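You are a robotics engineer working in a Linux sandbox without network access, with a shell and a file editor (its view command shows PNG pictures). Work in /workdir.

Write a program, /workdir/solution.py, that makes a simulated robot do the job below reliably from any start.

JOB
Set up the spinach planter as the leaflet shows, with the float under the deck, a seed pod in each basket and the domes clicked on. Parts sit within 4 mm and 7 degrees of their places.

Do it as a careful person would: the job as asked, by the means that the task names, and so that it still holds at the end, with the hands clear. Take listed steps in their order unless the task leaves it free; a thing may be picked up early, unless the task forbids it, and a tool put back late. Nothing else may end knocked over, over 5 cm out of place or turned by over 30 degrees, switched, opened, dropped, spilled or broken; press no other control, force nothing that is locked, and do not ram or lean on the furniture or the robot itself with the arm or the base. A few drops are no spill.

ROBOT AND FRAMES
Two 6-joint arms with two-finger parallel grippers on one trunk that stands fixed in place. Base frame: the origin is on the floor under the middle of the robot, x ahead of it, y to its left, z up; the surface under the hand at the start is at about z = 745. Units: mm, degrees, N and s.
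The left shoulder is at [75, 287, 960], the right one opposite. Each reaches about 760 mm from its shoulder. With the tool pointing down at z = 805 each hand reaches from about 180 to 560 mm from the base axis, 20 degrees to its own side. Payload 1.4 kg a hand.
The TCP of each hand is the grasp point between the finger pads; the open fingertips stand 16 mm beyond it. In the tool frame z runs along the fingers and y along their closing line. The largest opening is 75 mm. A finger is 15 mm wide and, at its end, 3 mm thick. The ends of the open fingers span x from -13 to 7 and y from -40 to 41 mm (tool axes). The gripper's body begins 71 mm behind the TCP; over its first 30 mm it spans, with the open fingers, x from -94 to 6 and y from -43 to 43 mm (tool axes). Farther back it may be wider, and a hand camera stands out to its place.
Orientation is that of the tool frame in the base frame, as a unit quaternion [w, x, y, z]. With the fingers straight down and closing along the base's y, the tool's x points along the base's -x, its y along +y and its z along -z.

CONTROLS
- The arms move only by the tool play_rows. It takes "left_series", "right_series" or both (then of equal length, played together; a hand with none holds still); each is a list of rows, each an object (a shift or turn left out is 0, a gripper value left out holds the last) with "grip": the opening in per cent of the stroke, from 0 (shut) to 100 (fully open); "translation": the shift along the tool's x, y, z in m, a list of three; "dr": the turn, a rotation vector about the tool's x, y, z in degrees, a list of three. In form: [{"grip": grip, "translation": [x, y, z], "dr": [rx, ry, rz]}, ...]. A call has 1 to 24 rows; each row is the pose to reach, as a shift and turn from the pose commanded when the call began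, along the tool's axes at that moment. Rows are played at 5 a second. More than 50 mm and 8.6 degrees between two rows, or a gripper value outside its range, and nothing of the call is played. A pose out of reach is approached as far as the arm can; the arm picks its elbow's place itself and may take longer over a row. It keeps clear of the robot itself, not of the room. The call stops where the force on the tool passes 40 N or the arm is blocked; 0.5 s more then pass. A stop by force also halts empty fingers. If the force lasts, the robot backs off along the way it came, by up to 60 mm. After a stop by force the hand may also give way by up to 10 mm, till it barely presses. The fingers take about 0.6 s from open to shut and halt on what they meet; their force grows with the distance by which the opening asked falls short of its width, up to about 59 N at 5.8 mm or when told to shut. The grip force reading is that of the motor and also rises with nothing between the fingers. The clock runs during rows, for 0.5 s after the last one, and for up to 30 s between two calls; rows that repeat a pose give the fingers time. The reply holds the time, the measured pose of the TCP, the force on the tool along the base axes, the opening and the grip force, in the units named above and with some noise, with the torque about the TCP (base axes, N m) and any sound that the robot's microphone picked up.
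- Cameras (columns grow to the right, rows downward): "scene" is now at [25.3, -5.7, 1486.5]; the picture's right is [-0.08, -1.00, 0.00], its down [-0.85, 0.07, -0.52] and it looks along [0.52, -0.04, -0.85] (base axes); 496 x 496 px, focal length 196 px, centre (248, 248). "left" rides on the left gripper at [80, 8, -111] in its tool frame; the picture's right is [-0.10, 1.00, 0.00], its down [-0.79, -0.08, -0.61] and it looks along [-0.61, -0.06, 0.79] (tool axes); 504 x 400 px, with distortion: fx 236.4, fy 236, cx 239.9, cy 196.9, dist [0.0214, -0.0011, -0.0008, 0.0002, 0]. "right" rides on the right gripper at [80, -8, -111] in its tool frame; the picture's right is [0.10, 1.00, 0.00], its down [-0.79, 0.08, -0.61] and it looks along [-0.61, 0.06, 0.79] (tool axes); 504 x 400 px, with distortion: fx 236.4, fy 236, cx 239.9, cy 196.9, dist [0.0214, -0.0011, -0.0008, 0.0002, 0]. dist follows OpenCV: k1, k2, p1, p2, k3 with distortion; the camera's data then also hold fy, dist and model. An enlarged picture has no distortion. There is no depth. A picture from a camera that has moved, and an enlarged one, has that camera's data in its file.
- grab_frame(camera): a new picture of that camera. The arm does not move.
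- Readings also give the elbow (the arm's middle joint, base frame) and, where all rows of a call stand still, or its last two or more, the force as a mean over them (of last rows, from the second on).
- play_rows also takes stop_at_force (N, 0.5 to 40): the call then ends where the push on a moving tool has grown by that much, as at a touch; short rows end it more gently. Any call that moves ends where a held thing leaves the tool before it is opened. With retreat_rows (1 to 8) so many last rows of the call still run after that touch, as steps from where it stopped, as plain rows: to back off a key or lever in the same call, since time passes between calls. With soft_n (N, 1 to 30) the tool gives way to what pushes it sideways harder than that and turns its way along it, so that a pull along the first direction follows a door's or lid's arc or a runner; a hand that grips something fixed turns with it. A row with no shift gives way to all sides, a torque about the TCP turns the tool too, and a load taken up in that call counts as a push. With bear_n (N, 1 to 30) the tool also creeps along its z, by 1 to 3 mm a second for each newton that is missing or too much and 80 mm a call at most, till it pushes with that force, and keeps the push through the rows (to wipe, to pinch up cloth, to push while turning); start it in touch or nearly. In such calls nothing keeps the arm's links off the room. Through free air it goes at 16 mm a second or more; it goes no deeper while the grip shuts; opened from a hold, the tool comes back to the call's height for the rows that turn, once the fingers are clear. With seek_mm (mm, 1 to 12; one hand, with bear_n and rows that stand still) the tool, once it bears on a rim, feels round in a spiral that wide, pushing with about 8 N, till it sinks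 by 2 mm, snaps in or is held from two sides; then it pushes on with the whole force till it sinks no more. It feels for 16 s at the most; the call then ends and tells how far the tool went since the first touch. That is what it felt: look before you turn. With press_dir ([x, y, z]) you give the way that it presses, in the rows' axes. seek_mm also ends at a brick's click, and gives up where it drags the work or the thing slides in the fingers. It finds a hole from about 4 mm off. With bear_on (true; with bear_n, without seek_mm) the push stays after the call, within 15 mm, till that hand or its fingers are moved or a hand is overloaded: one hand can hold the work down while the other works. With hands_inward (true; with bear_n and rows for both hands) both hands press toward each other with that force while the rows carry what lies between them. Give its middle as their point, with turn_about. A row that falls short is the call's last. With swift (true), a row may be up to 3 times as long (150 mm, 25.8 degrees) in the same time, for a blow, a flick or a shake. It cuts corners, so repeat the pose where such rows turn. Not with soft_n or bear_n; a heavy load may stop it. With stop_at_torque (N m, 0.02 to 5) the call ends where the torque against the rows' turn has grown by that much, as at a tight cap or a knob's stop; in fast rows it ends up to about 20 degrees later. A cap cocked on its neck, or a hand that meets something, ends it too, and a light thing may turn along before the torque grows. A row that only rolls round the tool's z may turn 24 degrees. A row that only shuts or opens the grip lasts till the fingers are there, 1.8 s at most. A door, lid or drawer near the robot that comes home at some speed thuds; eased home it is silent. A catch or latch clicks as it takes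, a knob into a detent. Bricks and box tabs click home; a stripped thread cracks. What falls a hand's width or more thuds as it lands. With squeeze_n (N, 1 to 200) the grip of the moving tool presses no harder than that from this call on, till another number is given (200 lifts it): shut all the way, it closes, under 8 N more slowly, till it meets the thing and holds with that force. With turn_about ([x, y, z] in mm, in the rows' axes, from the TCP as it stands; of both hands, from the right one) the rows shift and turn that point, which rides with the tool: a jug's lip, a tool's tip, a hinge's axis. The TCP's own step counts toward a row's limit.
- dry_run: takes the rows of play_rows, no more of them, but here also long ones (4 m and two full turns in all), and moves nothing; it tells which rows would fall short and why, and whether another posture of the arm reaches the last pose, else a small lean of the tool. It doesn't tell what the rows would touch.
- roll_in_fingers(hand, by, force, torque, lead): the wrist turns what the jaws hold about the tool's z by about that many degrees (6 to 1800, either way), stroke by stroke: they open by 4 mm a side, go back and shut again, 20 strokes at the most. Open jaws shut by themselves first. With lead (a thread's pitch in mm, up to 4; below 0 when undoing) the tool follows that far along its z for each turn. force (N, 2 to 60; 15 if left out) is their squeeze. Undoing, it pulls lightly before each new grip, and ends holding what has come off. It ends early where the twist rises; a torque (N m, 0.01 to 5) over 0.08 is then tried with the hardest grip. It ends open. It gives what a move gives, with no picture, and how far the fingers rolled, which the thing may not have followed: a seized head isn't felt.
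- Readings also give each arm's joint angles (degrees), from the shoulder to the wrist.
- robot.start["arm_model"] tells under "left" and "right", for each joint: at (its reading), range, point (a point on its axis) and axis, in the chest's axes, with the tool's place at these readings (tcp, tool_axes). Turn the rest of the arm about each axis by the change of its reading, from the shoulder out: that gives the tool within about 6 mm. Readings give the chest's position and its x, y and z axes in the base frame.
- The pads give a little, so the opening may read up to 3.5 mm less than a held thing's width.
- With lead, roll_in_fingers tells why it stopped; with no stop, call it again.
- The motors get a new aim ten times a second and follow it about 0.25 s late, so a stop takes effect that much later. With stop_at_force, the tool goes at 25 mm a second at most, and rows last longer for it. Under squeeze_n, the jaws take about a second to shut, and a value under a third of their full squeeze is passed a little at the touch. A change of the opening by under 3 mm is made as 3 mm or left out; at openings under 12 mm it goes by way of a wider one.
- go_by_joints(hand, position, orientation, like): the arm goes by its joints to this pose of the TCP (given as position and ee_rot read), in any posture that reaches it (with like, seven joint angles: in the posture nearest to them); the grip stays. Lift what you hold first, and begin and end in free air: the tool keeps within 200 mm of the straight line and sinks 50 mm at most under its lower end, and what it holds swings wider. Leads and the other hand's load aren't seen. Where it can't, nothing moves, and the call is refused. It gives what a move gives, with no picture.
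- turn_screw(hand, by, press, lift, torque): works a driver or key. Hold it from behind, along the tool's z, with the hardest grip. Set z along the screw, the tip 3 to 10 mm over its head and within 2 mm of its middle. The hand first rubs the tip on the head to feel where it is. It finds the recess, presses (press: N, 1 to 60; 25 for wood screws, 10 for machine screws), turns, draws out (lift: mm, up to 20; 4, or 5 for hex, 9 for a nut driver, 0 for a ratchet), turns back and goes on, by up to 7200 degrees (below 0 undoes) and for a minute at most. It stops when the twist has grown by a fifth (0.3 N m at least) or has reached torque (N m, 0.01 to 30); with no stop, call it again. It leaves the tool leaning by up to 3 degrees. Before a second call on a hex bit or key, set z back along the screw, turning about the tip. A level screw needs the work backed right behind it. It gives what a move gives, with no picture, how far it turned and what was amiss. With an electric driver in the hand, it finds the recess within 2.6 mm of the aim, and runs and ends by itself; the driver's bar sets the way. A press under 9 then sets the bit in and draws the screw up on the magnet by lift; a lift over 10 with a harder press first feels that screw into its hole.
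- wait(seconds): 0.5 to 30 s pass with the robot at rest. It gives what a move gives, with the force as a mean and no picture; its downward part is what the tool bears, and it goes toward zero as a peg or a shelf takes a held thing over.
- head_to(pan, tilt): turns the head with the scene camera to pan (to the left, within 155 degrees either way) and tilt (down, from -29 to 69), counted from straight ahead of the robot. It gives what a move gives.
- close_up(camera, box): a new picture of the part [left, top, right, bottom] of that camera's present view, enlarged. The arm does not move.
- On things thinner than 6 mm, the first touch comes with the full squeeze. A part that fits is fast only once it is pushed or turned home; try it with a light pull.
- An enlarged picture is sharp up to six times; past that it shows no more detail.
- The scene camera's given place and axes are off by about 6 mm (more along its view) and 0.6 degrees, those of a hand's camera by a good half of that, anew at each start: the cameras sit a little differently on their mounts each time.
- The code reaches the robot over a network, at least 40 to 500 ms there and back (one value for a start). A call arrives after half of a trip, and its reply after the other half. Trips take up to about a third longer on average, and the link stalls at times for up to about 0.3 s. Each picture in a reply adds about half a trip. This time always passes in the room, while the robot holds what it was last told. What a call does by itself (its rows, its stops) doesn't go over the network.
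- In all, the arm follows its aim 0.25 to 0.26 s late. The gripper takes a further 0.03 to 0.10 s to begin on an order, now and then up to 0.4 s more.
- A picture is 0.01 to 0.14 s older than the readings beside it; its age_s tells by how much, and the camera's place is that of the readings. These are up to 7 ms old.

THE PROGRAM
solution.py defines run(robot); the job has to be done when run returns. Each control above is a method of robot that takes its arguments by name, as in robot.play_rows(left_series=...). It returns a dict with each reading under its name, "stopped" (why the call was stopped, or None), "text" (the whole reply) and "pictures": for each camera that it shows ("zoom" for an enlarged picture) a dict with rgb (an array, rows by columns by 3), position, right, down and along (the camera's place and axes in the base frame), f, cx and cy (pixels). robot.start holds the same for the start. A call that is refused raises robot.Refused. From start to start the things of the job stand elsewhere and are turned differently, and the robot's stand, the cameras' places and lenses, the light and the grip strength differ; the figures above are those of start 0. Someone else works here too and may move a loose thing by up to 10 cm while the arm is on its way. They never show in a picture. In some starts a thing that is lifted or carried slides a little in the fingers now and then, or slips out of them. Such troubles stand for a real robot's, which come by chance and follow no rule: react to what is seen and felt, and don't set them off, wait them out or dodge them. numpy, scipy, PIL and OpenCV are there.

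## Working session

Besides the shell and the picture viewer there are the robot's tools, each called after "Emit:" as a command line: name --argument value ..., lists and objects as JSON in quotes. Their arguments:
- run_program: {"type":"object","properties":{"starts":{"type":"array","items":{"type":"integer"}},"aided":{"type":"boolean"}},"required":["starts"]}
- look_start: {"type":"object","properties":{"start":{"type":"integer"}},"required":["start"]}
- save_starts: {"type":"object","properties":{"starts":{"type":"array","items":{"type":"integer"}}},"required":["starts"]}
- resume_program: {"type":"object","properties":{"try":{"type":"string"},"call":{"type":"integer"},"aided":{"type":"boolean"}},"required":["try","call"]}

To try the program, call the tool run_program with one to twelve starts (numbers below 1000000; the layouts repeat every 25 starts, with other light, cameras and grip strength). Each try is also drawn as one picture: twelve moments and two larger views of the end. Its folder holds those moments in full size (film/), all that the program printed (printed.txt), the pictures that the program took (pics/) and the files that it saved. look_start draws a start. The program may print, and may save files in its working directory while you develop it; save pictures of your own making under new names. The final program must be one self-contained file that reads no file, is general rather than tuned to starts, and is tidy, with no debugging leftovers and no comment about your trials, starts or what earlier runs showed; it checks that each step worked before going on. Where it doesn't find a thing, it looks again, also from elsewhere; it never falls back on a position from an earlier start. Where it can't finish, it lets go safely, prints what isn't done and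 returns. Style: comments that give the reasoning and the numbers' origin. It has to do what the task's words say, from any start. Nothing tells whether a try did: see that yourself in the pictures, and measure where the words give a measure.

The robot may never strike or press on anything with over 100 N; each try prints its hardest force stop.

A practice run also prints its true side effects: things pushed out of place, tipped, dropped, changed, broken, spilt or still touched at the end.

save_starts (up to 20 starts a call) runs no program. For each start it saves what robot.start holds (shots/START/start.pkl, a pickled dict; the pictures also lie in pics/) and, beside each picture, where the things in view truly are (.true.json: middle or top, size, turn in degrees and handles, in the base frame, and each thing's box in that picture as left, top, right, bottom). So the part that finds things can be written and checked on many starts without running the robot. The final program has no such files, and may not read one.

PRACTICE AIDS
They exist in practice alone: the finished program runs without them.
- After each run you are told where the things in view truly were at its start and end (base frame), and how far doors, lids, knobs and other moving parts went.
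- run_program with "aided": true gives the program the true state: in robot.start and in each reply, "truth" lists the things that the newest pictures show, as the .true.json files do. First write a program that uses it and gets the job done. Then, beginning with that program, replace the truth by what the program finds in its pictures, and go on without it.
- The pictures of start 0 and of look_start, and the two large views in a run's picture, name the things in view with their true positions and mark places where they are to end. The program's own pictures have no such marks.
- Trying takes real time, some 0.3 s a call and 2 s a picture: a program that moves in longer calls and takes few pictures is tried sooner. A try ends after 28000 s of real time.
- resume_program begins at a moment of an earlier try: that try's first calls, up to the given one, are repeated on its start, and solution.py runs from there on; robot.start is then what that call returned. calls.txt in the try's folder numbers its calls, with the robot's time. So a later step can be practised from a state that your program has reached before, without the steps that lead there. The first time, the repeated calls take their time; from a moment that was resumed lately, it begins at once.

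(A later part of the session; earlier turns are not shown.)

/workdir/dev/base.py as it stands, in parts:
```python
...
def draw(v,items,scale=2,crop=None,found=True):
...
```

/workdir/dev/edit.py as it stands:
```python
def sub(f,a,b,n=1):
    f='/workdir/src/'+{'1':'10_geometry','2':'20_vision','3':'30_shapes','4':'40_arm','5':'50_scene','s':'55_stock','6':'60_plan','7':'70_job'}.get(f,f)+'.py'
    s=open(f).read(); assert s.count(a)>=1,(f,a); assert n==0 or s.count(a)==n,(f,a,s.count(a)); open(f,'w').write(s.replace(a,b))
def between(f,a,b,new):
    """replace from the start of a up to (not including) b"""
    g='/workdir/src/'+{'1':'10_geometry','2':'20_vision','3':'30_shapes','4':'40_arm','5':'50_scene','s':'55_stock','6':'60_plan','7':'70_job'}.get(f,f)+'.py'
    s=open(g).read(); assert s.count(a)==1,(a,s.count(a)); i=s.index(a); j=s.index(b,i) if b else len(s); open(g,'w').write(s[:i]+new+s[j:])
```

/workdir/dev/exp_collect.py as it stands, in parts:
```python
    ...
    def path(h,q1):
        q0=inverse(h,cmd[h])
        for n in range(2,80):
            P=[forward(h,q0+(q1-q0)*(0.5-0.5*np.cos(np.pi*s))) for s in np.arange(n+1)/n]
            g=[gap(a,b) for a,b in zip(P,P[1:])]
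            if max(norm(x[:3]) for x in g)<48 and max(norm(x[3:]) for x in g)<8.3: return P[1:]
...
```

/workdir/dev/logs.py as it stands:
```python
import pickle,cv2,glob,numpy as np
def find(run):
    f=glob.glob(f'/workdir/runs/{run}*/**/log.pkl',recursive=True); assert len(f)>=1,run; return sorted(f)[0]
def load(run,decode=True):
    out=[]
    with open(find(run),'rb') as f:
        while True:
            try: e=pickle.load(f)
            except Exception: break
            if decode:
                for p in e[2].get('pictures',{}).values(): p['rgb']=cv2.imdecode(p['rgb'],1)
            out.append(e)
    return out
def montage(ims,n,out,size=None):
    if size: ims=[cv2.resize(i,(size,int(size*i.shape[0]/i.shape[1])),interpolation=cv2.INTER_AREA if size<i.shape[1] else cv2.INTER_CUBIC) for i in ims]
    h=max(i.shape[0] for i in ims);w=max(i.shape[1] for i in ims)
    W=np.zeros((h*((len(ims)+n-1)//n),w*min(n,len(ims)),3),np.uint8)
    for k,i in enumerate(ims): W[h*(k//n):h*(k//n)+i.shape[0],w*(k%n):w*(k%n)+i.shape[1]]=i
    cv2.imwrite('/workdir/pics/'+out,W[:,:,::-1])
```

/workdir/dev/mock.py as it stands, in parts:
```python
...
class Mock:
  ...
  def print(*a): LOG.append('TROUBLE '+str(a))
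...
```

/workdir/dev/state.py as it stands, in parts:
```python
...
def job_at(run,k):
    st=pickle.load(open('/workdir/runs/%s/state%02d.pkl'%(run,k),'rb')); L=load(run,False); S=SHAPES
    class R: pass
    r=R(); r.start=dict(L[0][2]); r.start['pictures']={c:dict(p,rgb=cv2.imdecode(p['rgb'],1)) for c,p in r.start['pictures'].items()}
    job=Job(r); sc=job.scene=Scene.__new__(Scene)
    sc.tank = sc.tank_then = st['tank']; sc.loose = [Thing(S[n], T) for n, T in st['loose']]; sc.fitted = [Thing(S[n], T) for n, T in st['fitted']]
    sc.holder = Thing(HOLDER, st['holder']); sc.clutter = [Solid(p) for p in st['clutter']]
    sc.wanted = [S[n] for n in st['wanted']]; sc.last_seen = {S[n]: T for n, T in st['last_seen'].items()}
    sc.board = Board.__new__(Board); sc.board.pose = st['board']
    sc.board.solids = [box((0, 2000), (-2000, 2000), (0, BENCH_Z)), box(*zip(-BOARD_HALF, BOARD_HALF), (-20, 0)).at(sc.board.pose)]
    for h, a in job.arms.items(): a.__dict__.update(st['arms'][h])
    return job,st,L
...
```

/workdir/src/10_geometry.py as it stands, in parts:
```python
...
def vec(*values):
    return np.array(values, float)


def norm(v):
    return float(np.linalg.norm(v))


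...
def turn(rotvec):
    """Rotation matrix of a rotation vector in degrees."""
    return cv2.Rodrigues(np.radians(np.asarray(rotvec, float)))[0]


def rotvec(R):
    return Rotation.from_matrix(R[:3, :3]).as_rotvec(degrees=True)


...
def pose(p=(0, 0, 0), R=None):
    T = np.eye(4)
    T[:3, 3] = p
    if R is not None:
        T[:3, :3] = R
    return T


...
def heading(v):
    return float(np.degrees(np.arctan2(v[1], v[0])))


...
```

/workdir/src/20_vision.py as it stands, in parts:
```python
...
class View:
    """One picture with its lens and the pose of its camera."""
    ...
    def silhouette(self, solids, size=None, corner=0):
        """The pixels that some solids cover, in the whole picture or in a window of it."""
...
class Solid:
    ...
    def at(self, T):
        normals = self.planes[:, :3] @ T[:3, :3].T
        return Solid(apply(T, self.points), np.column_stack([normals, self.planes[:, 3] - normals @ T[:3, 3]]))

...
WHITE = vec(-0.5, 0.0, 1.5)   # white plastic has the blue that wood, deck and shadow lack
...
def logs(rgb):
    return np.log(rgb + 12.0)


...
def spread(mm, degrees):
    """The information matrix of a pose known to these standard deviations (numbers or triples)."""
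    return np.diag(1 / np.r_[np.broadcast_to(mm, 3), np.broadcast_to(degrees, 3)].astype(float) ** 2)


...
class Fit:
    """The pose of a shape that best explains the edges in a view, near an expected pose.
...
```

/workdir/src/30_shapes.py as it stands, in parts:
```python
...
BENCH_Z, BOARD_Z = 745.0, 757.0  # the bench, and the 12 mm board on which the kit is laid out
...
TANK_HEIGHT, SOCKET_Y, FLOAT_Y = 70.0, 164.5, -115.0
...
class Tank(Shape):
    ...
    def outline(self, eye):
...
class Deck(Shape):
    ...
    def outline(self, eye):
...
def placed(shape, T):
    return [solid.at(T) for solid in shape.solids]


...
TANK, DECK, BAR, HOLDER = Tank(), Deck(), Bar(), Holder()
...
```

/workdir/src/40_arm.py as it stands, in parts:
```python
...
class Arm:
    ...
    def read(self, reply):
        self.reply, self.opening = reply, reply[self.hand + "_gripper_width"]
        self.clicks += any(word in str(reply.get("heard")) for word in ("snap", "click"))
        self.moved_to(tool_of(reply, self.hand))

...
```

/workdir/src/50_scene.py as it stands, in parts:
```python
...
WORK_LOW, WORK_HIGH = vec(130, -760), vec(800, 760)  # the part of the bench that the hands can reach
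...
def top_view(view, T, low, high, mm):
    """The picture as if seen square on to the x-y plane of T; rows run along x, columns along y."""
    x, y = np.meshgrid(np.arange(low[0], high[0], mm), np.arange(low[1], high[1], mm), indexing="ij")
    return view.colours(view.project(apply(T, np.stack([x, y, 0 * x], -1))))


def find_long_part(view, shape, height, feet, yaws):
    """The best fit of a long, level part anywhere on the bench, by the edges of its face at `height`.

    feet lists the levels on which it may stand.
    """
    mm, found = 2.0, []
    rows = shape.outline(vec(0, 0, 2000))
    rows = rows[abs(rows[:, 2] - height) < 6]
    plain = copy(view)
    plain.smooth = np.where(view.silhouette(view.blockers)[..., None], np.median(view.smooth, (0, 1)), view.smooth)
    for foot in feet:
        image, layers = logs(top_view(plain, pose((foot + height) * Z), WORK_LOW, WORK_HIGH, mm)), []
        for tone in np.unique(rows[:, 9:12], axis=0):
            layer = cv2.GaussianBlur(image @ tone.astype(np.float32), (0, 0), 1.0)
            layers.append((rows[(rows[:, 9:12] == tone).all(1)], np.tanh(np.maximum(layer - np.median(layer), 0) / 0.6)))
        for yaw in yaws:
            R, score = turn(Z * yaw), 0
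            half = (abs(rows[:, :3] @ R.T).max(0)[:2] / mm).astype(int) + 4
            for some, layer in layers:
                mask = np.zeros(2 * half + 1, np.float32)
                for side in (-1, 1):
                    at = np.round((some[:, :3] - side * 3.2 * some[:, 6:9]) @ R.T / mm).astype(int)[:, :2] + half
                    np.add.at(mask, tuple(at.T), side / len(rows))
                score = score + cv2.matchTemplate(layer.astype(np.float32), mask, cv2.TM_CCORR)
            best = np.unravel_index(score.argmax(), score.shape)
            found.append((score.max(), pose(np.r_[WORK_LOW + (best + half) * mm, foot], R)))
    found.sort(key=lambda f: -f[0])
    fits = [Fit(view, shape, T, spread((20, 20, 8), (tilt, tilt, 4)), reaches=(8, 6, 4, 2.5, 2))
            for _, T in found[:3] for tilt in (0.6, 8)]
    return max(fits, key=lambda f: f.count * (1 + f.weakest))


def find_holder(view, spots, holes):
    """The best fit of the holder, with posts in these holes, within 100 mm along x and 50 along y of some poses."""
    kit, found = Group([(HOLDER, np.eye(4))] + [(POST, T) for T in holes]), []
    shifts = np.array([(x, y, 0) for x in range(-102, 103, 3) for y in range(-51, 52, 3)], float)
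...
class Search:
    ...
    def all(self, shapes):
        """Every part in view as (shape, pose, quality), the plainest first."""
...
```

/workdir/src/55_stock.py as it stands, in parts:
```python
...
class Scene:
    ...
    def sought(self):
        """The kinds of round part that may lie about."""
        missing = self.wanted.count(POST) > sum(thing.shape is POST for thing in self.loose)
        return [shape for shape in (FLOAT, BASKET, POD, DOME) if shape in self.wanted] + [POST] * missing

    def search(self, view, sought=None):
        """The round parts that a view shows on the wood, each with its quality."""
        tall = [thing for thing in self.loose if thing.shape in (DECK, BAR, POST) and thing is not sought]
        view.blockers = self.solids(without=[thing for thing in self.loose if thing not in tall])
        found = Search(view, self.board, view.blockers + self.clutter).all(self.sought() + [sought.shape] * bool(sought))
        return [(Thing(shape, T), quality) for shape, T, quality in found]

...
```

```bash
cd /workdir; tail -c +18001 src/70_job.py
```

```text
tool @ giver.held.pose
        view = taker.look(apply(T, shape.skin), 35)
        view.fingers += giver.solids()
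        coarse = view.coarse(T[:3, 3], 1.0)
        fit = Fit(view, shape, T, spread(3, 2), slide(coarse, shape, T, 9 * coarse.scale(T[:3, 3]))[0])
        keep("passed", view, shape, fit.pose, taker)  # dev
        note("passed", round(fit.support, 2), round(fit.weakest, 2), fit.count, gap(T, fit.pose), off_truth(shape, fit.pose))  # dev
        tool = fit.pose @ grasp.pose if fit.support > 0.6 else tool
        taker.glide(backed(tool, 30))
        self.take(taker, shape, grasp, tool)
        taker.held_doubt = 4 * taker.held_doubt
        giver.held = None
        giver.grip(first.width + 14)
        giver.glide(backed(giver.tool, 50))
        self.park(giver)
        return taker

    # -- placing ------------------------------------------------------------
    def orient(self, arm, seat):
        """Choose which way the held part is to face in its seat, as round ones may face any way.

        Returns the height and the opening at which to let go, or None if the hand cannot get there.
        """
        scene, held = self.scene, arm.held
        stance = placing(arm, seat, scene.tank, [Grasp(inv(held.pose), arm.opening + 1, 0)], scene.room()).best(0)
        if stance.tool is None:
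            return None
        T = inv(scene.tank @ seat.pose) @ stance.tool @ held.pose
        arm.held = Thing(held.shape, held.pose @ pose(R=T[:3, :3].T))
        return T[2, 3], stance.opening

    def tool_for(self, arm, T):
        """The tool's pose that puts the held part at T in the tank's frame."""
        return self.scene.tank @ T @ inv(arm.held.pose)

    def lookout(self, arm, seat):
        """A posture beside the seat at which the held part shows against wood; rather behind the tank,
        where a part that slips out stays on the bench."""
        options, room, assembly = [], self.scene.room(), self.scene.assembly()
        for aside, up in product((60, 80, 105, -60, -80, 0), (HOVER, HOVER + 20)):
            tool = self.tool_for(arm, shifted(seat.gates[0], (aside, 0, up)))
            q = arm.roughly(tool)
            if slack(q) > 2 and room.gaps(arm.balls(q, arm.opening)).min() > 10:
                eye, points = apply(tool, arm.mount[:3, 3]), apply(tool @ arm.held.pose, arm.held.shape.balls[:, :3])
                behind = np.any([solid.hides(eye, 3 * points - 2 * eye) for solid in assembly], 0).mean()
                options.append((4 * behind + abs(aside) / 100 + (aside < 0) + up / 50 + strain(q) / 2, tool))
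        return arm.solve(min(options, key=lambda o: o[0])[1] if options else self.tool_for(arm, shifted(seat.gates[0], HOVER * Z)))

    def miss(self, arm, T):
        """By how much the ends of the held part lie beside and above where pose T has them."""
        ends = arm.held.shape.ends
        off = apply(inv(self.scene.tank) @ arm.tool @ arm.held.pose, ends) - apply(T, ends)
        return np.hypot(off[:, 0], off[:, 1]).max(), off[:, 2].max()

    def lower(self, arm, T):
        """Returns by how much the part stays above T. The soft arm stops short where it catches."""
        arm.glide(self.tool_for(arm, T), speed=6)
        if arm.held.shape in (DECK, BAR):  # a long part swings in the fingers instead
            self.oversee(arm)
        note("lower", np.round(self.miss(arm, T), 1), arm.reply[arm.hand + "_force"], off_truth(arm.held.shape, arm.tool @ arm.held.pose))  # dev
        return self.miss(arm, T)[1]

    def lower_home(self, arm, T, play):
        short = self.lower(arm, T)
        if short > 4.5 or self.miss(arm, T)[0] > play + 4:
            raise Caught(f"the {arm.held.shape.name} ended {short:.0f} mm above and {self.miss(arm, T)[0]:.0f} mm beside its place")

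    def wiggle(self, arm, T):
        """Two small circles, bearing on the rim with 2 or 3 N: the part drops in from 3 mm off."""
        steps = np.arange(19)
        radii = 4 * np.minimum(1, np.minimum(steps + 1, steps[::-1]) / 3)
        arm.follow([arm.solve(self.tool_for(arm, shifted(T, turn(Z * 40 * k) @ X * r))) for k, r in zip(steps, radii)])
        note("wiggled", np.round(self.miss(arm, T), 1), off_truth(arm.held.shape, arm.tool @ arm.held.pose))  # dev

    def line_up(self, arm, seat, gate):
        long = seat.shape in (DECK, BAR)
        tolerance = vec(seat.play / 2, seat.play / 2, 2, 0.6 if long else 1, 1, 0.3 if long else 5)
        for _ in range(3):
            arm.settle(self.tool_for(arm, gate), arm.held.pose[:3, 3], tolerance)
            moved = self.oversee(arm)
            note("lined", np.round(self.miss(arm, gate), 1), round(moved, 1))  # dev
            if moved > 8:
                raise Trouble("the tank has been moved")
            if not 0.7 * seat.play < self.miss(arm, gate)[0] < 8:
                break
        if self.miss(arm, gate)[0] > seat.play + 2 or self.miss(arm, gate)[1] > 5:
            raise Trouble(f"the {seat.shape.name} does not come into line")

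    def place(self, arm, seat, aside):
        if not self.orient(arm, seat):
            if not isinstance(seat.shape, Lathe):
                raise Trouble(f"the {seat.shape.name} sits askew in the fingers")
            arm = self.hand_over(arm, seat)
            self.orient(arm, seat)
        self.travel(arm, self.lookout(arm, seat))
        self.glance_at_held(arm)
        self.oversee(arm)
        way = self.orient(arm, seat)
        if not way:
            raise Trouble(f"the {seat.shape.name} sits askew in the fingers")
        note("place", "q", arm.q.round(), way)  # dev
        gates = [shifted(gate, aside) for gate in seat.gates]
        self.travel(arm, arm.solve(self.tool_for(arm, shifted(gates[0], HOVER * Z))), margin=8)
        arm.glide(self.tool_for(arm, gates[0]), speed=8)
        self.line_up(arm, seat, gates[0])
        for above, gate in zip(gates, gates[1:]):
            self.lower_home(arm, shifted(above, (gate - above)[2, 3] * Z), seat.play)
            self.line_up(arm, seat, gate)
        goal, (drop, opening) = shifted(seat.pose, aside), way
        if seat.rim:
            past = shifted(goal, max(seat.rim - 6, drop) * Z)
            if self.lower(arm, past) > 3:
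                self.wiggle(arm, past)
            if seat.rim - 14 > drop:
                self.lower_home(arm, shifted(goal, (seat.rim - 14) * Z), seat.play)
        self.lower_home(arm, shifted(goal, drop * Z), seat.play)
        self.let_go(arm, opening)

    def let_go(self, arm, opening):
        """The fingers first open just a little, so that a part that was under strain stays between them."""
        self.scene.last_seen[arm.held.shape], arm.held = arm.tool @ arm.held.pose, None
        arm.grip(min(arm.opening + 5, opening), opening)
        arm.glide(backed(arm.tool, STANDOFF))

    def click_home(self, seat):
        """Press a dome down with shut fingertips till it clicks. That takes about 15 N."""
        scene, top = self.scene, seat.shape.height * Z
        # At a lean of 10 degrees the push runs through the wrist's axis. The lower corner of the tips touches.
        tips = [grasp_at(top, tool_axes(0, lean), 0, abs(lean - 10) / 15, TIP) for lean in range(5, 41, 5)]
        room = scene.room()
        choices = [(tip.cost + stances.best(i).cost, arm, stances.best(i).tool) for arm in self.arms.values()
                   for stances in [Stances(arm, DOME, scene.tank @ seat.pose, tips, room, 20, [(3, 0, 0)])] for i, tip in enumerate(tips)]
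        _, arm, tool = min(choices, key=lambda choice: choice[0])
        if tool is None:
            raise Trouble("no way to press the dome")
        tool = inv(scene.tank) @ shifted(tool, -3 * Z)
        self.travel(arm, arm.solve(scene.tank @ shifted(tool, 25 * Z)), 0)
        if self.oversee(arm) > 8:
            raise Trouble("the tank has been moved")
        tool, clicks = scene.tank @ tool, arm.clicks
        arm.glide(shifted(tool, 6 * Z), speed=8)
        arm.settle(shifted(tool, 6 * Z), TIP, vec(1.5, 1.5, 2, 3, 3, 5))
        arm.glide(shifted(tool, -4 * Z), speed=5)
        note("touch", arm.hand, arm.q.round(), gap(tool @ pose(TIP), arm.tool @ pose(TIP)))  # dev
        q = arm.solve(shifted(tool, -2 * Z))
        for forces in ((4, 8, 12, 15), (18,), (21,), (24,), (27,)):
            arm.follow([q] * len(forces), push=forces)
            note("push", forces[-1], gap(tool @ pose(TIP), arm.tool @ pose(TIP)), arm.reply[arm.hand + "_force"], off_truth(seat.shape, scene.tank @ seat.pose))  # dev
            if arm.clicks > clicks:
                break
        arm.follow([q] * 3, push=np.array([2, 1, 0]) * forces[-1] / 3, rest=0)
        arm.glide(shifted(tool, 25 * Z))

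    def lift_off(self, seat):
        """Take a dome that does not click off its basket and set it down. The pod keeps it near its seat."""
        scene = self.scene
        arm, _, grasp, stance = self.plan(seat, [Thing(DOME, scene.tank @ shifted(seat.pose, 3 * Z))])
        self.travel(arm, arm.solve(backed(stance.tool, STANDOFF)), stance.opening)
        if self.oversee(arm) > 3:
            raise Trouble("the tank has been moved")
        self.take(arm, DOME, grasp, stance.tool)
        arm.glide(shifted(stance.tool, 35 * Z), speed=6)
        self.origin = scene.tank @ pose((100, seat.pose[1, 3], 0))
        self.put_down(arm)

    # -- when things go wrong -----------------------------------------------
    def draw_back(self):
        """Free the hands: empty ones back along the fingers, one that holds a part upwards."""
        for arm in sorted(self.arms.values(), key=lambda arm: bool(arm.held)):
            if abs(arm.q - PARK[arm.hand]).max() > 3:
                if not arm.held and arm.opening > 3 and arm.reply[arm.hand + "_gripper_force"] > 4:
                    arm.grip(arm.opening + 14)
                up = rise_of(Thing(arm.held.shape, arm.tool @ arm.held.pose), self.scene.room()) if arm.held else 0
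                goals = [shifted(arm.tool, up * Z)] * bool(up) + [backed(arm.tool, mm) for mm in (50, 25)]
                for goal in [goal for goal in goals if slack(arm.roughly(goal)) > 0][:1]:
                    arm.glide(goal, speed=8)

    def put_down(self, arm):
        """Set the held part back where it came from, or on the nearest free spot of the board."""
        scene, shape, room = self.scene, arm.held.shape, self.scene.room()
        axes = [self.origin[:3, :3]] if shape in (DECK, BAR) else [
            turn(Z * yaw) @ turn(Y * tilt) for tilt in POSTURES[shape][shape is POST:] for yaw in range(0, 360, 45 if tilt % 180 else 360)]
        spots = apply(scene.board.pose, [(x, y, 0) for x in range(-90, 131, 55) for y in range(-330, 331, 55)])
        poses = [pose(spot - R @ shape.middle * (1, 1, 0) - (shape.balls[:, :3] @ R[2] - shape.balls[:, 3]).min() * Z, R)
                 for spot in sorted(spots, key=lambda spot: norm(spot - self.origin[:3, 3])) for R in axes]
        for T in [self.origin] + poses:
            if room.gaps(balls_at(T, shape.balls))[2:].min() > (2 if T is self.origin else 25):
                spot = Seat(shape, inv(scene.tank) @ T, [inv(scene.tank) @ shifted(T, 15 * Z)], 5, (2, 5, 8))
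                way = self.orient(arm, spot)
                if way:
                    self.travel(arm, arm.solve(self.tool_for(arm, shifted(spot.gates[0], HOVER * Z))))
                    arm.glide(self.tool_for(arm, shifted(spot.pose, way[0] * Z)), speed=6)
                    return self.let_go(arm, way[1])
        raise Trouble(f"no free spot for the {shape.name}")

    # -- the leaflet's steps ------------------------------------------------
    def seats(self):
        """The seats in the leaflet's order. Each is worked out from how the parts before it have come to sit."""
        def seat(shape, T, heights, play, drops, rim=None):
            return Seat(shape, T, [shifted(T, height * Z) for height in heights], play, drops, rim)

        def fitted(shape):
            return [thing.pose for thing in self.scene.fitted if thing.shape is shape]

        yield seat(FLOAT, pose((0, FLOAT_Y, FLOOR_Z)), (70, 16), 2.5, (2, 4, 7))
        # The deck goes over the float's rod first, wherever that stands, and then into the tank's rim.
        rod = apply(fitted(FLOAT)[0], FLOAT.height * Z) - FLOAT_Y * Y
        yield Seat(DECK, pose(LEDGE_Z * Z), [pose(rod + 4 * Z), pose((0, 0, TANK_HEIGHT + 4))], 1.4, (0, 3), 8)
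        # Each arm fills the row from its far end, so that it need not reach over what is there.
        holes = [level(fitted(DECK)[0] @ pose(y * Y), 0) for y in HOLES_Y]
        for T in holes[::-1]:
            yield seat(BASKET, shifted(T, BASKET_Z * Z), (44,), 4, (3, 5, 7, 9))
        for T in holes[::-1]:
            yield seat(POD, shifted(T, POD_Z * Z), (55,), 4, (4, 7, 10, 13, 17, 22))
        for T in holes:
            yield seat(DOME, shifted(T, DOME_Z * Z), (22, 10), 2.2, (-2,), 5.6)
        for y in (SOCKET_Y, -SOCKET_Y):
            yield seat(POST, pose((0, y, POST_Z)), (55,), 1.7, (2, 5), 50)
        left, right = (apply(T, POST.height * Z) for T in fitted(POST))
        yield seat(BAR, pose((left + right) / 2 * (1, 1, 0) + BAR_Z * Z, turn(Z * (heading(left - right) - 90))), (29,), 1.5, (2, 5))

    def carrier(self):
        return next((arm for arm in self.arms.values() if arm.held), None)

    def clicks(self):
        return sum(arm.clicks for arm in self.arms.values())

    def aim(self, seat, caught):
        """How far beside its seat a part is aimed: a dome at its basket, and any part by turns."""
        under = [thing.pose - seat.pose for thing in self.scene.fitted if thing.shape is BASKET and seat.shape is DOME]
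        return seat.play * DITHER[caught % len(DITHER)] + min([D[:3, 3] * (1, 1, 0) for D in under], key=norm, default=0)

    def fill(self, seat):
        """Bring a part into its seat and see that it is there, taking what happens as it comes."""
        caught, failures, presses, clicks, upset = 0, 0, 0, self.clicks(), False
        for _ in range(ATTEMPTS):
            try:
                if upset:
                    self.draw_back()
                upset = False
                if not self.carrier():
                    thing, failures = self.check(seat), 0
                    if thing and (seat.shape is not DOME or self.clicks() > clicks):
                        return self.scene.accept(thing)
                    if thing:
                        presses += 1
                        self.click_home(seat) if presses % 3 else self.lift_off(seat)
                        continue
                    self.scene.survey()
                    self.pick(seat)
                    clicks = self.clicks()
                if failures < (6 if seat.shape is POST else 4):
                    self.place(self.carrier(), seat, self.aim(seat, caught))
                else:  # a new grip may go better
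                    self.put_down(self.carrier())
            except (Trouble, ValueError) as trouble:
                print(f"{trouble}; trying again")
                dev_trace(trouble)  # dev
                caught, failures, upset = caught + isinstance(trouble, Caught), failures + 1, True
        raise Trouble(f"a {seat.shape.name} is still not in its place")

    def give_up(self):
        """Leave nothing in the fingers and the hands clear, as far as that can be done."""
        steps = [self.draw_back] + [lambda arm=arm: self.put_down(arm) for arm in self.arms.values() if arm.held]
        for step in steps + [lambda arm=arm: self.park(arm) for arm in self.arms.values()]:
            try:
                step()
            except Trouble as trouble:
                print(trouble)


def run(robot):
    job = Job(robot)
    try:
        dev_start(job) or job.prepare()  # dev
        job.prepare()  # final
        for seat in job.seats():
            if dev_skip(job, seat):  # dev
                continue  # dev
            job.fill(seat)
        print("The planter is set up.")
    except Trouble as trouble:
        print(f"Giving up: {trouble}.")
        print("Not done:", ", ".join(shape.name for shape in job.scene.wanted) if job.scene else "everything")
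        if job.scene:
            job.give_up()
```

```bash
cd /workdir; python3 - <<'E'
exec(open('dev/edit.py').read())
sub('s','[sought.shape] * bool(sought)','([sought.shape] if sought else [])')
E
cat dev/kept.py | head -40; cat runs/020_start4/out.txt; python3 - <<'E'
import sys; sys.path.insert(0,'/workdir/dev')
from logs import *
L=load('020_start4')
ims=[]
for i,(n,k,r) in enumerate(L):
    print(i,n,str(k)[:100],list(r.get('pictures',{})))
    for c,p in r.get('pictures',{}).items():
        if c in('scene','zoom'): ims.append(p['rgb'])
montage(ims,3,'a.png',450)
E
```

```text
exec(open('/workdir/dev/base.py').read())
SHAPES={s.name:s for s in (TANK,DECK,BAR,HOLDER,BASKET,POD,DOME,FLOAT,POST)}
NAMES={'net basket':'basket','spinach seed pod':'pod','grow dome':'dome','water float':'float','lamp post':'post','planter deck':'deck','grow light bar':'light bar'}
def kept(run,tags=None,shapes=None):
    L=load(run,False); K=[]
    with open(find(run).replace('log.pkl','keep.pkl'),'rb') as f:
        while True:
            try: k=pickle.load(f)
            except Exception: break
            if (tags and k['tag'] not in tags) or (shapes and k['shape'] not in shapes): continue
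            n=k['n']
            while not L[n][2].get('pictures'): n-=1
            p=dict(list(L[n][2]['pictures'].values())[0]); p['rgb']=cv2.imdecode(p['rgb'],1)
            v=k['v']=View(p); v.pose=k['pose']; v.blockers=[Solid(*b) for b in k['blockers']]; k['shape']=SHAPES[k['shape']]; k['truth']=L[n][2].get('truth'); k['run']=run
            if k['tool'] is not None: v.fingers=[s.at(k['tool']) for s in hand_solids(k['opening'])]
            K.append(k)
    return K
def true_centre(k,T=None):
    sh=k['shape']; T=k['T'] if T is None else T
    c=apply(T,(0,0,{TANK:35,DECK:8,BAR:19}.get(sh) or sh.height/2)); ts=[t for t in k['truth'] or [] if NAMES.get(t['name'])==sh.name]
    if not ts: return c*np.nan,np.nan
    t=min(ts,key=lambda t:norm(apply(k['M'],t['centre'])-c)); return c-apply(k['M'],t['centre']),t['tilt']
def tile(k,T=None,size=300,mm=110,mark=True):
    v=k['v']; T=k['T'] if T is None else T; c=apply(T,k['shape'].middle); s=size/(mm*v.scale(c))
    im=draw(v,[(k['shape'],T)] if mark else [],s); at=(v.project(c)+.5)*s
    im=cv2.getRectSubPix(im,(size,size),tuple(float(round(x)) for x in np.clip(at,0,v.size*s))); cv2.putText(im,'%s %d'%(k['tag'],k['n']),(2,12),0,0.45,(255,255,0)); return im
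[8] PRINT Giving up: the tank is not in sight.
[8] PRINT Not done: everything
0 start {} ['scene', 'right', 'left']
1 play_rows {'left_series': [{'translation': [-0.014340809297549526, 0.017441806225874542, -0.003685999971973956 []
2 play_rows {'right_series': [{'translation': [0.00035728012983793177, -0.01756393292224959, -0.0027316524118008 []
3 head_to {'pan': 0, 'tilt': 58} []
4 wait {'seconds': 0.5} []
5 grab_frame {'camera': 'scene'} ['scene']
6 close_up {'camera': 'scene', 'box': [120, 119, 393, 392]} ['zoom']
7 grab_frame {'camera': 'scene'} ['scene']
8 close_up {'camera': 'scene', 'box': [197, 182, 336, 321]} ['zoom']
```

View /workdir/pics/a.png

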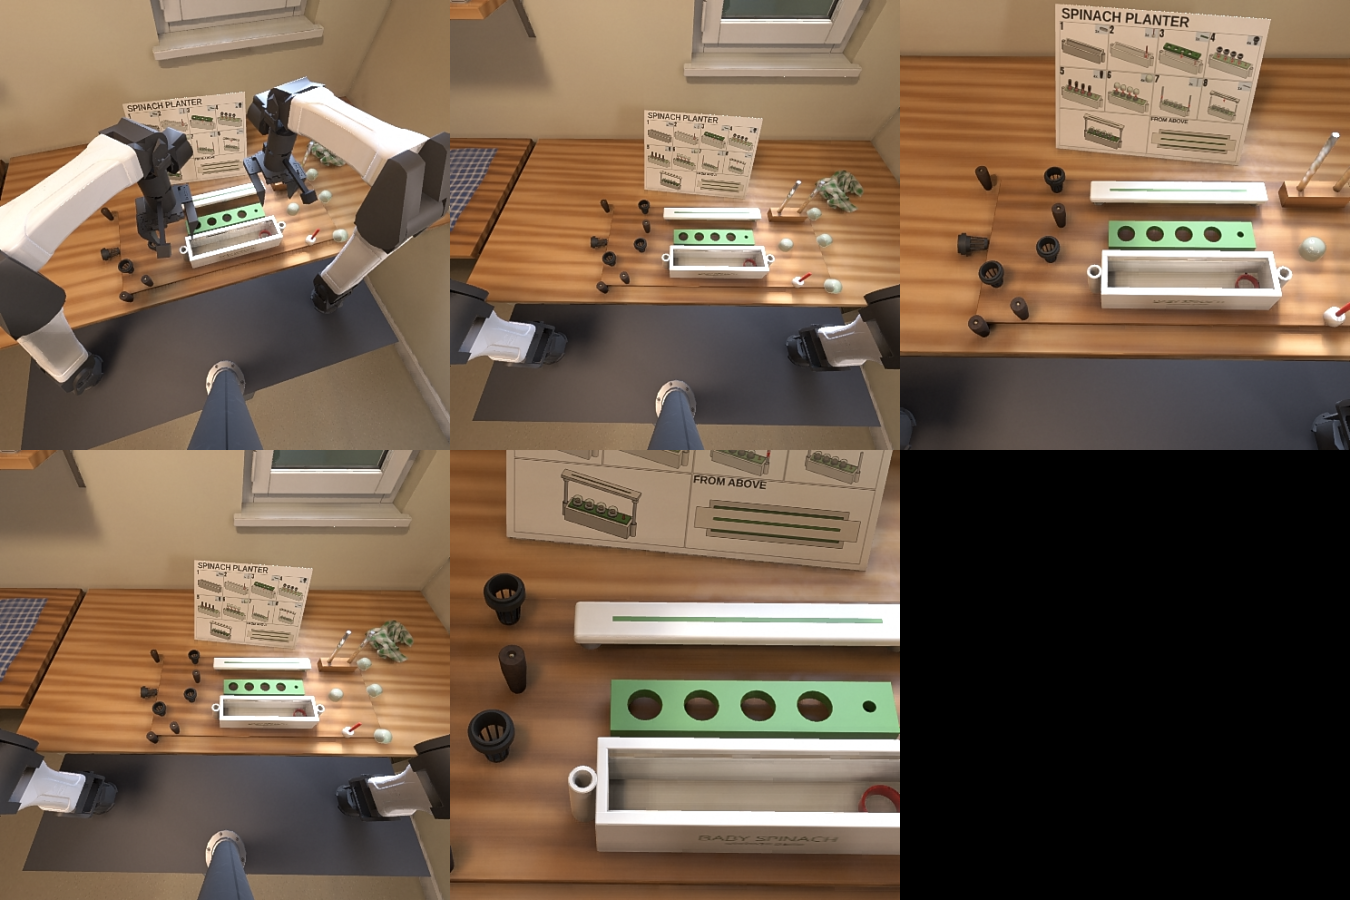

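```bash
cd /workdir; cat > /tmp/t.py <<'E'
exec(open('/workdir/dev/base.py').read())
L=load('020_start4')
for n,yaws in ((6,range(-12,13,3)),(7,range(-45,46,3))):
    v=View(list(L[n][2]['pictures'].values())[0])
    f=find_long_part(v,TANK,TANK_HEIGHT,[BOARD_Z],yaws)
    print(n,f.pose[:3,3],rotvec(f.pose),f.count,f.support,f.weakest)
    g=Fit(v,TANK,pose((316,-130,757)),spread((20,20,8),(0.6,0.6,4)),reaches=(8,6,4,2.5,2)); print('  true',g.pose[:3,3],rotvec(g.pose),g.count,g.support,g.weakest)
    montage([draw(v,[(TANK,f.pose)],2),draw(v,[(TANK,g.pose)],2)],2,'a%d.png'%n,700)
print([t for t in L[0][2]['truth']][:6])
E
python3 /tmp/t.py; diff <(sed -n '/^def find_long_part/,/^def find_holder/p' src_old/v2/50_scene.py) <(sed -n '/^def find_long_part/,/^def find_holder/p' src/50_scene.py)
```

```text
6 [ 441.65 -168.09  758.94] [-5.66  5.44 -4.13] 113 0.37293729372937295 0.07664788659644435
  true [ 323.18 -135.81  748.77] [-0.21 -0.09 -0.63] 298 0.9834983498349835 0.9356749497845898
7 [370.46 -53.62 759.71] [ 0.14 12.22 -0.41] 119 0.3927392739273927 0.13210406390567883
  true [ 322.95 -135.64  749.23] [-0.04 -0.02 -0.66] 296 0.976897689768977 0.9161516997425836
[{'name': 'water float', 'centre': [259.0, -390.0, 804.0], 'size': [30.0, 30.0, 94.0], 'yaw': -28.0, 'tilt': 0, 'foot_top_z': [757.0, 851.0]}, {'name': 'planter deck', 'centre': [416.0, -130.0, 775.0], 'size': [282.0, 57.0, 16.0], 'yaw': -90.0, 'tilt': 0, 'foot_top_z': [767.0, 783.0]}, {'name': 'net basket', 'centre': [375.0, 123.0, 784.0], 'size': [44.0, 44.0, 55.0], 'yaw': 139.0, 'tilt': 0, 'foot_top_z': [757.0, 812.0]}, {'name': 'spinach seed pod', 'centre': [231.0, 230.0, 776.0], 'size': [26.0, 26.0, 62.0], 'yaw': 19.0, 'tilt': 0, 'foot_top_z': [745.0, 808.0]}, {'name': 'net basket', 'centre': [323.0, 220.0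, 784.0], 'size': [44.0, 44.0, 55.0], 'yaw': 120.0, 'tilt': 0, 'foot_top_z': [757.0, 812.0]}, {'name': 'spinach seed pod', 'centre': [549.0, 277.0, 776.0], 'size': [26.0, 26.0, 62.0], 'yaw': 8.0, 'tilt': 0, 'foot_top_z': [745.0, 808.0]}]
33c33
< def find_holder(view, tank):
---
> def find_holder(view, spots, holes):
```

```bash
cd /workdir; cat > /tmp/t.py <<'E'
exec(open('/workdir/dev/base.py').read())
L=load('020_start4')
ims=[]
for n in (6,7):
    v=View(list(L[n][2]['pictures'].values())[0])
    tv=top_view(v,pose(827*Z),WORK_LOW,WORK_HIGH,2.0); image=logs(tv)
    layer=cv2.GaussianBlur(image@WHITE.astype(np.float32),(0,0),1.0); print(np.median(layer),layer[90,315],layer[75,315],layer[113,315],layer[150,150])
    l=np.tanh(np.maximum(layer-np.median(layer),0)/0.6)
    ims+=[np.uint8(tv),np.uint8(255*np.dstack([l]*3))]
montage(ims,2,'a.png')
E
python3 /tmp/t.py
```

```text
4.021762 4.849137 5.4434967 5.576453 4.135028
3.9961019 4.863349 5.4190164 5.5441985 4.425511
```

View /workdir/pics/a.png

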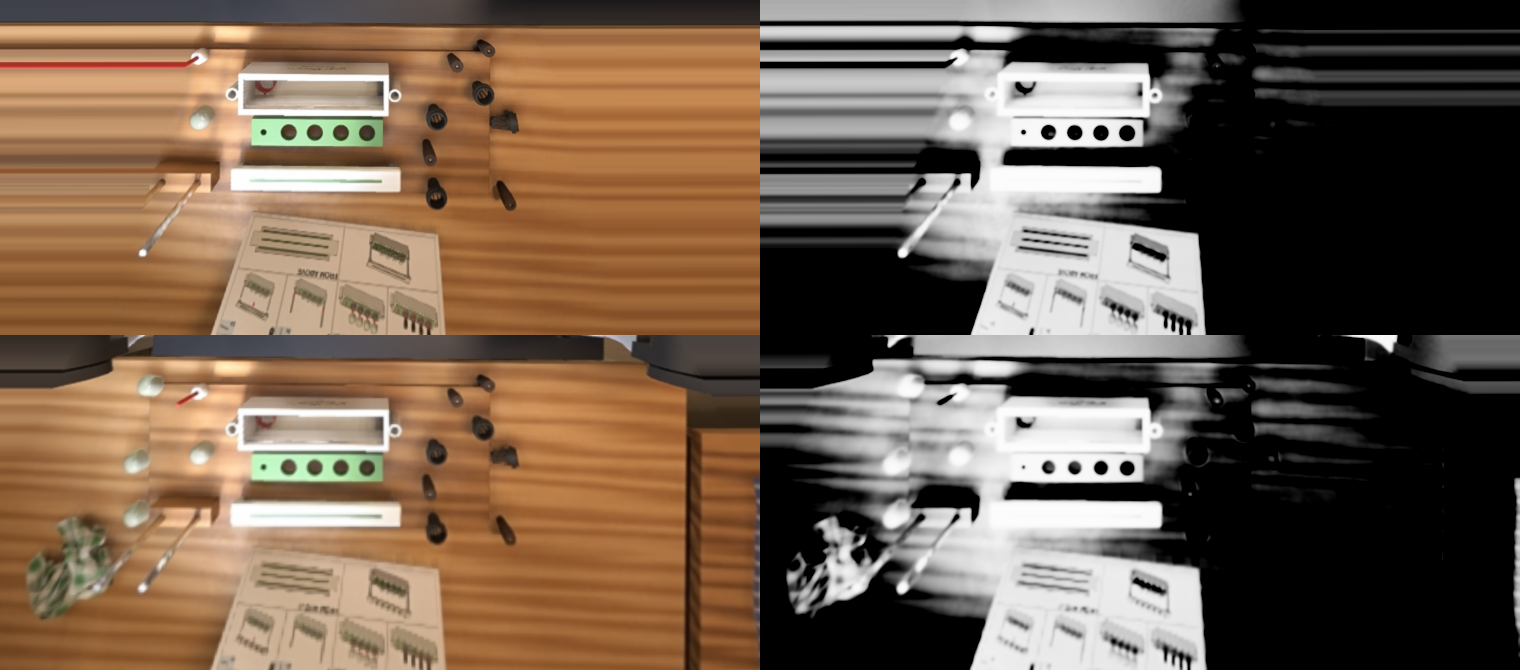

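```bash
cd /workdir; python3 - <<'E'
exec(open('dev/edit.py').read())
between('5','def find_long_part','def find_holder','''def find_long_part(view, shape, height, feet, yaws):
    """The best fit of a long, level part anywhere on the bench, by the edges of its face at `height`.

    feet lists the levels on which it may stand. The search compares the directions of edges, as
    their strength changes with the light.
    """
    mm, found = 2.0, []
    rows = shape.outline(vec(0, 0, 2000))
    rows = rows[abs(rows[:, 2] - height) < 6]
    shown = copy(view)
    shown.smooth = np.pad(1 - np.float32(view.silhouette(view.blockers))[1:-1, 1:-1], 1)[..., None].repeat(3, -1)
    for foot in feet:
        image, known = (top_view(v, pose((foot + height) * Z), WORK_LOW, WORK_HIGH, mm) for v in (view, shown))
        layers = []
        for tone in np.unique(rows[:, 9:12], axis=0):
            slope = np.dstack(np.gradient(cv2.GaussianBlur(logs(image) @ tone, (0, 0), 1.2)))
            layers.append((rows[(rows[:, 9:12] == tone).all(1)],
                           np.float32(known[..., :1] * slope / np.hypot(np.linalg.norm(slope, axis=-1, keepdims=True), 0.05))))
        for yaw in yaws:
            R, score = turn(Z * yaw), 0
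            half = (abs(rows[:, :3] @ R.T).max(0)[:2] / mm).astype(int) + 2
            for some, layer in layers:
                mask = np.zeros((*2 * half + 1, 2), np.float32)
                np.add.at(mask, tuple((np.round(some[:, :3] @ R[:2].T / mm).astype(int) + half).T), -some[:, 6:9] @ R[:2].T)
                score = score + cv2.matchTemplate(layer, mask, cv2.TM_CCORR)
            best = np.unravel_index(score.argmax(), score.shape)
            found.append((score.max(), pose(np.r_[WORK_LOW + (best + half) * mm, foot], R)))
    found.sort(key=lambda f: -f[0])
    note("long", [(round(s / len(rows), 2), T[:2, 3].round(), round(heading(T[:3, 0]))) for s, T in found[:4]])  # dev
    fits = [Fit(view, shape, T, spread((20, 20, 8), (tilt, tilt, 4)), reaches=(8, 6, 4, 2.5, 2))
            for _, T in found[:4] for tilt in (0.6, 8)]
    return max(fits, key=lambda f: f.count * (1 + f.weakest))


''')
E
ls runs | tr '\n' ' '; ls shots | head -50 | tr '\n' ' '
cat > /tmp/t.py <<'E'
exec(open('/workdir/dev/base.py').read())
import time,os
def note(*a): print('     ',str(a[1][:3]).replace('array','').replace('np.float32',''))
for run in sorted(os.listdir('/workdir/runs')):
    if run[:3] not in ('014','015','020'): continue
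    try: L=[]; f=open(find(run),'rb'); L=[pickle.load(f) for _ in range(9)]
    except Exception as e: print(run,e); continue
    d=[t for t in L[0][2]['truth'] if 'deck' in t['name']][0]['centre']
    for n in (5,6):
        p=dict(list(L[n][2]['pictures'].values())[0]); p['rgb']=cv2.imdecode(p['rgb'],1); v=View(p); t=time.time()
        f=find_long_part(v,TANK,TANK_HEIGHT,[BOARD_Z],range(-12,13,3) if n==6 else range(-45,46,3))
        print(run,n,f.pose[:3,3]-(d[0]-100,d[1],757),f.count,round(f.support,2),round(f.weakest,2),round(time.time()-t,1))
    v.blockers=placed(TANK,f.pose)
    for sh,foot in ((DECK,767),(BAR,757)):
        g=find_long_part(v,sh,sh.height,[foot],range(-9,10,3)); print('   ',sh.name,g.pose[:3,3]-f.pose[:3,3],g.count,round(g.support,2),round(g.weakest,2))
E
python3 /tmp/t.py 2>&1 | grep -v '^      '
```

```text
002_start1 003_start1 004_start1 005_start1 005_start5 006_start1 006_start5 007_start10 008_start5 008_start7 009_start106 009_start134 009_start161 009_start27 009_start53 009_start79 010_start0 011_start0 012_start0 012_start10 013_start0 013_start10 013_start3 013_start9 014_start0 014_start9 015_start0 015_start2 015_start3 015_start4 015_start5 015_start7 016_start3 017_start0 018_start3 019_start0 020_start1 020_start11 020_start2 020_start3 020_start4 020_start9 0 1 10 11 12 2 3 4 5 6 7 8 9 014_start0 5 [ 0.95 -5.85 -2.38] 295 0.97 0.9 0.4
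014_start0 6 [ 0.48 -6.67 -2.95] 293 0.97 0.94 0.2
    deck [100.02  -0.37  11.22] 168 1.0 1.0
    light bar [215.44  25.53   0.49] 180 1.0 1.0
014_start9 5 [ 10.43 -16.02   0.88] 266 0.88 0.79 0.4
014_start9 6 [  8.99 -15.42   1.92] 297 0.98 0.93 0.2
    deck [100.46  -0.07  11.03] 168 1.0 1.0
    light bar [195.6   -0.01   2.02] 180 1.0 1.0
015_start0 5 [ 0.97 -6.47 -3.2 ] 294 0.97 0.9 0.4
015_start0 6 [ 0.37 -6.28 -2.33] 293 0.97 0.91 0.2
    deck [100.12  -0.75  10.54] 168 1.0 1.0
    light bar [215.86  25.12  -0.26] 180 1.0 1.0
015_start2 5 [-10.61  -5.03  -4.59] 297 0.98 0.94 0.4
015_start2 6 [-10.18  -5.41  -6.05] 299 0.99 0.96 0.2
    deck [98.6   0.72 10.72] 168 1.0 1.0
    light bar [188.73  56.84  -1.29] 180 1.0 1.0
015_start3 5 [-3.49  3.33 -8.43] 295 0.97 0.93 0.4
015_start3 6 [-3.23  4.03 -9.58] 297 0.98 0.92 0.2
    deck [99.72  0.61 10.38] 168 1.0 1.0
    light bar [194.98   1.69   0.59] 180 1.0 1.0
015_start4 5 [ 7.17 -5.82 -8.08] 296 0.98 0.92 0.4
015_start4 6 [ 7.14 -5.79 -8.13] 299 0.99 0.96 0.2
    deck [99.59 -0.59 11.43] 168 1.0 1.0
    light bar [193.82  -1.78   3.16] 176 0.98 0.83
015_start5 5 [ 3.23 13.2  -7.38] 278 0.92 0.84 0.4
015_start5 6 [ 3.4  13.65 -7.16] 296 0.98 0.92 0.2
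    deck [99.19  0.35 11.65] 168 1.0 1.0
    light bar [193.92   0.68   1.45] 180 1.0 1.0
015_start7 5 [  0.35  10.51 -11.41] 298 0.98 0.94 0.4
015_start7 6 [ -0.25  10.33 -10.83] 300 0.99 0.96 0.2
    deck [99.75  2.07  9.97] 168 1.0 1.0
    light bar [192.51   4.37   0.83] 180 1.0 1.0
020_start1 5 [ 9.14  2.76 -9.03] 299 0.99 0.96 0.4
020_start1 6 [ 9.52  2.82 -9.02] 298 0.98 0.94 0.2
    deck [100.08   0.01  10.63] 168 1.0 1.0
    light bar [194.55   0.31   2.29] 180 1.0 1.0
020_start11 5 [16.17 -5.7  -6.8 ] 297 0.98 0.93 0.4
020_start11 6 [17.37 -6.9  -9.45] 298 0.98 0.95 0.2
    deck [98.06  1.67 13.91] 168 1.0 1.0
    light bar [193.41   2.17   4.47] 180 1.0 1.0
020_start2 5 [-10.22  -5.2   -5.5 ] 296 0.98 0.92 0.4
020_start2 6 [-10.45  -5.27  -5.58] 300 0.99 0.96 0.2
    deck [99.12  0.51 10.08] 172 1.0 1.0
    light bar [189.14  56.55  -2.12] 180 1.0 1.0
020_start3 5 [-3.16  4.28 -9.7 ] 298 0.98 0.94 0.4
020_start3 6 [-3.21  4.09 -9.55] 298 0.98 0.94 0.2
    deck [99.35  0.52 10.82] 168 1.0 1.0
    light bar [195.15   1.69  -0.44] 180 1.0 1.0
020_start4 5 [ 6.93 -5.63 -7.72] 296 0.98 0.92 0.4
020_start4 6 [ 7.2  -5.83 -8.28] 298 0.98 0.94 0.2
    deck [99.52 -0.63 11.53] 168 1.0 1.0
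    light bar [193.53  -1.74   3.59] 177 0.98 0.84
020_start9 5 [  9.33 -15.53   1.57] 269 0.89 0.8 0.5
020_start9 6 [  8.97 -15.54   1.91] 299 0.99 0.94 0.2
    deck [99.93  0.13 11.74] 168 1.0 1.0
    light bar [195.69  -0.01   1.89] 180 1.0 1.0
```

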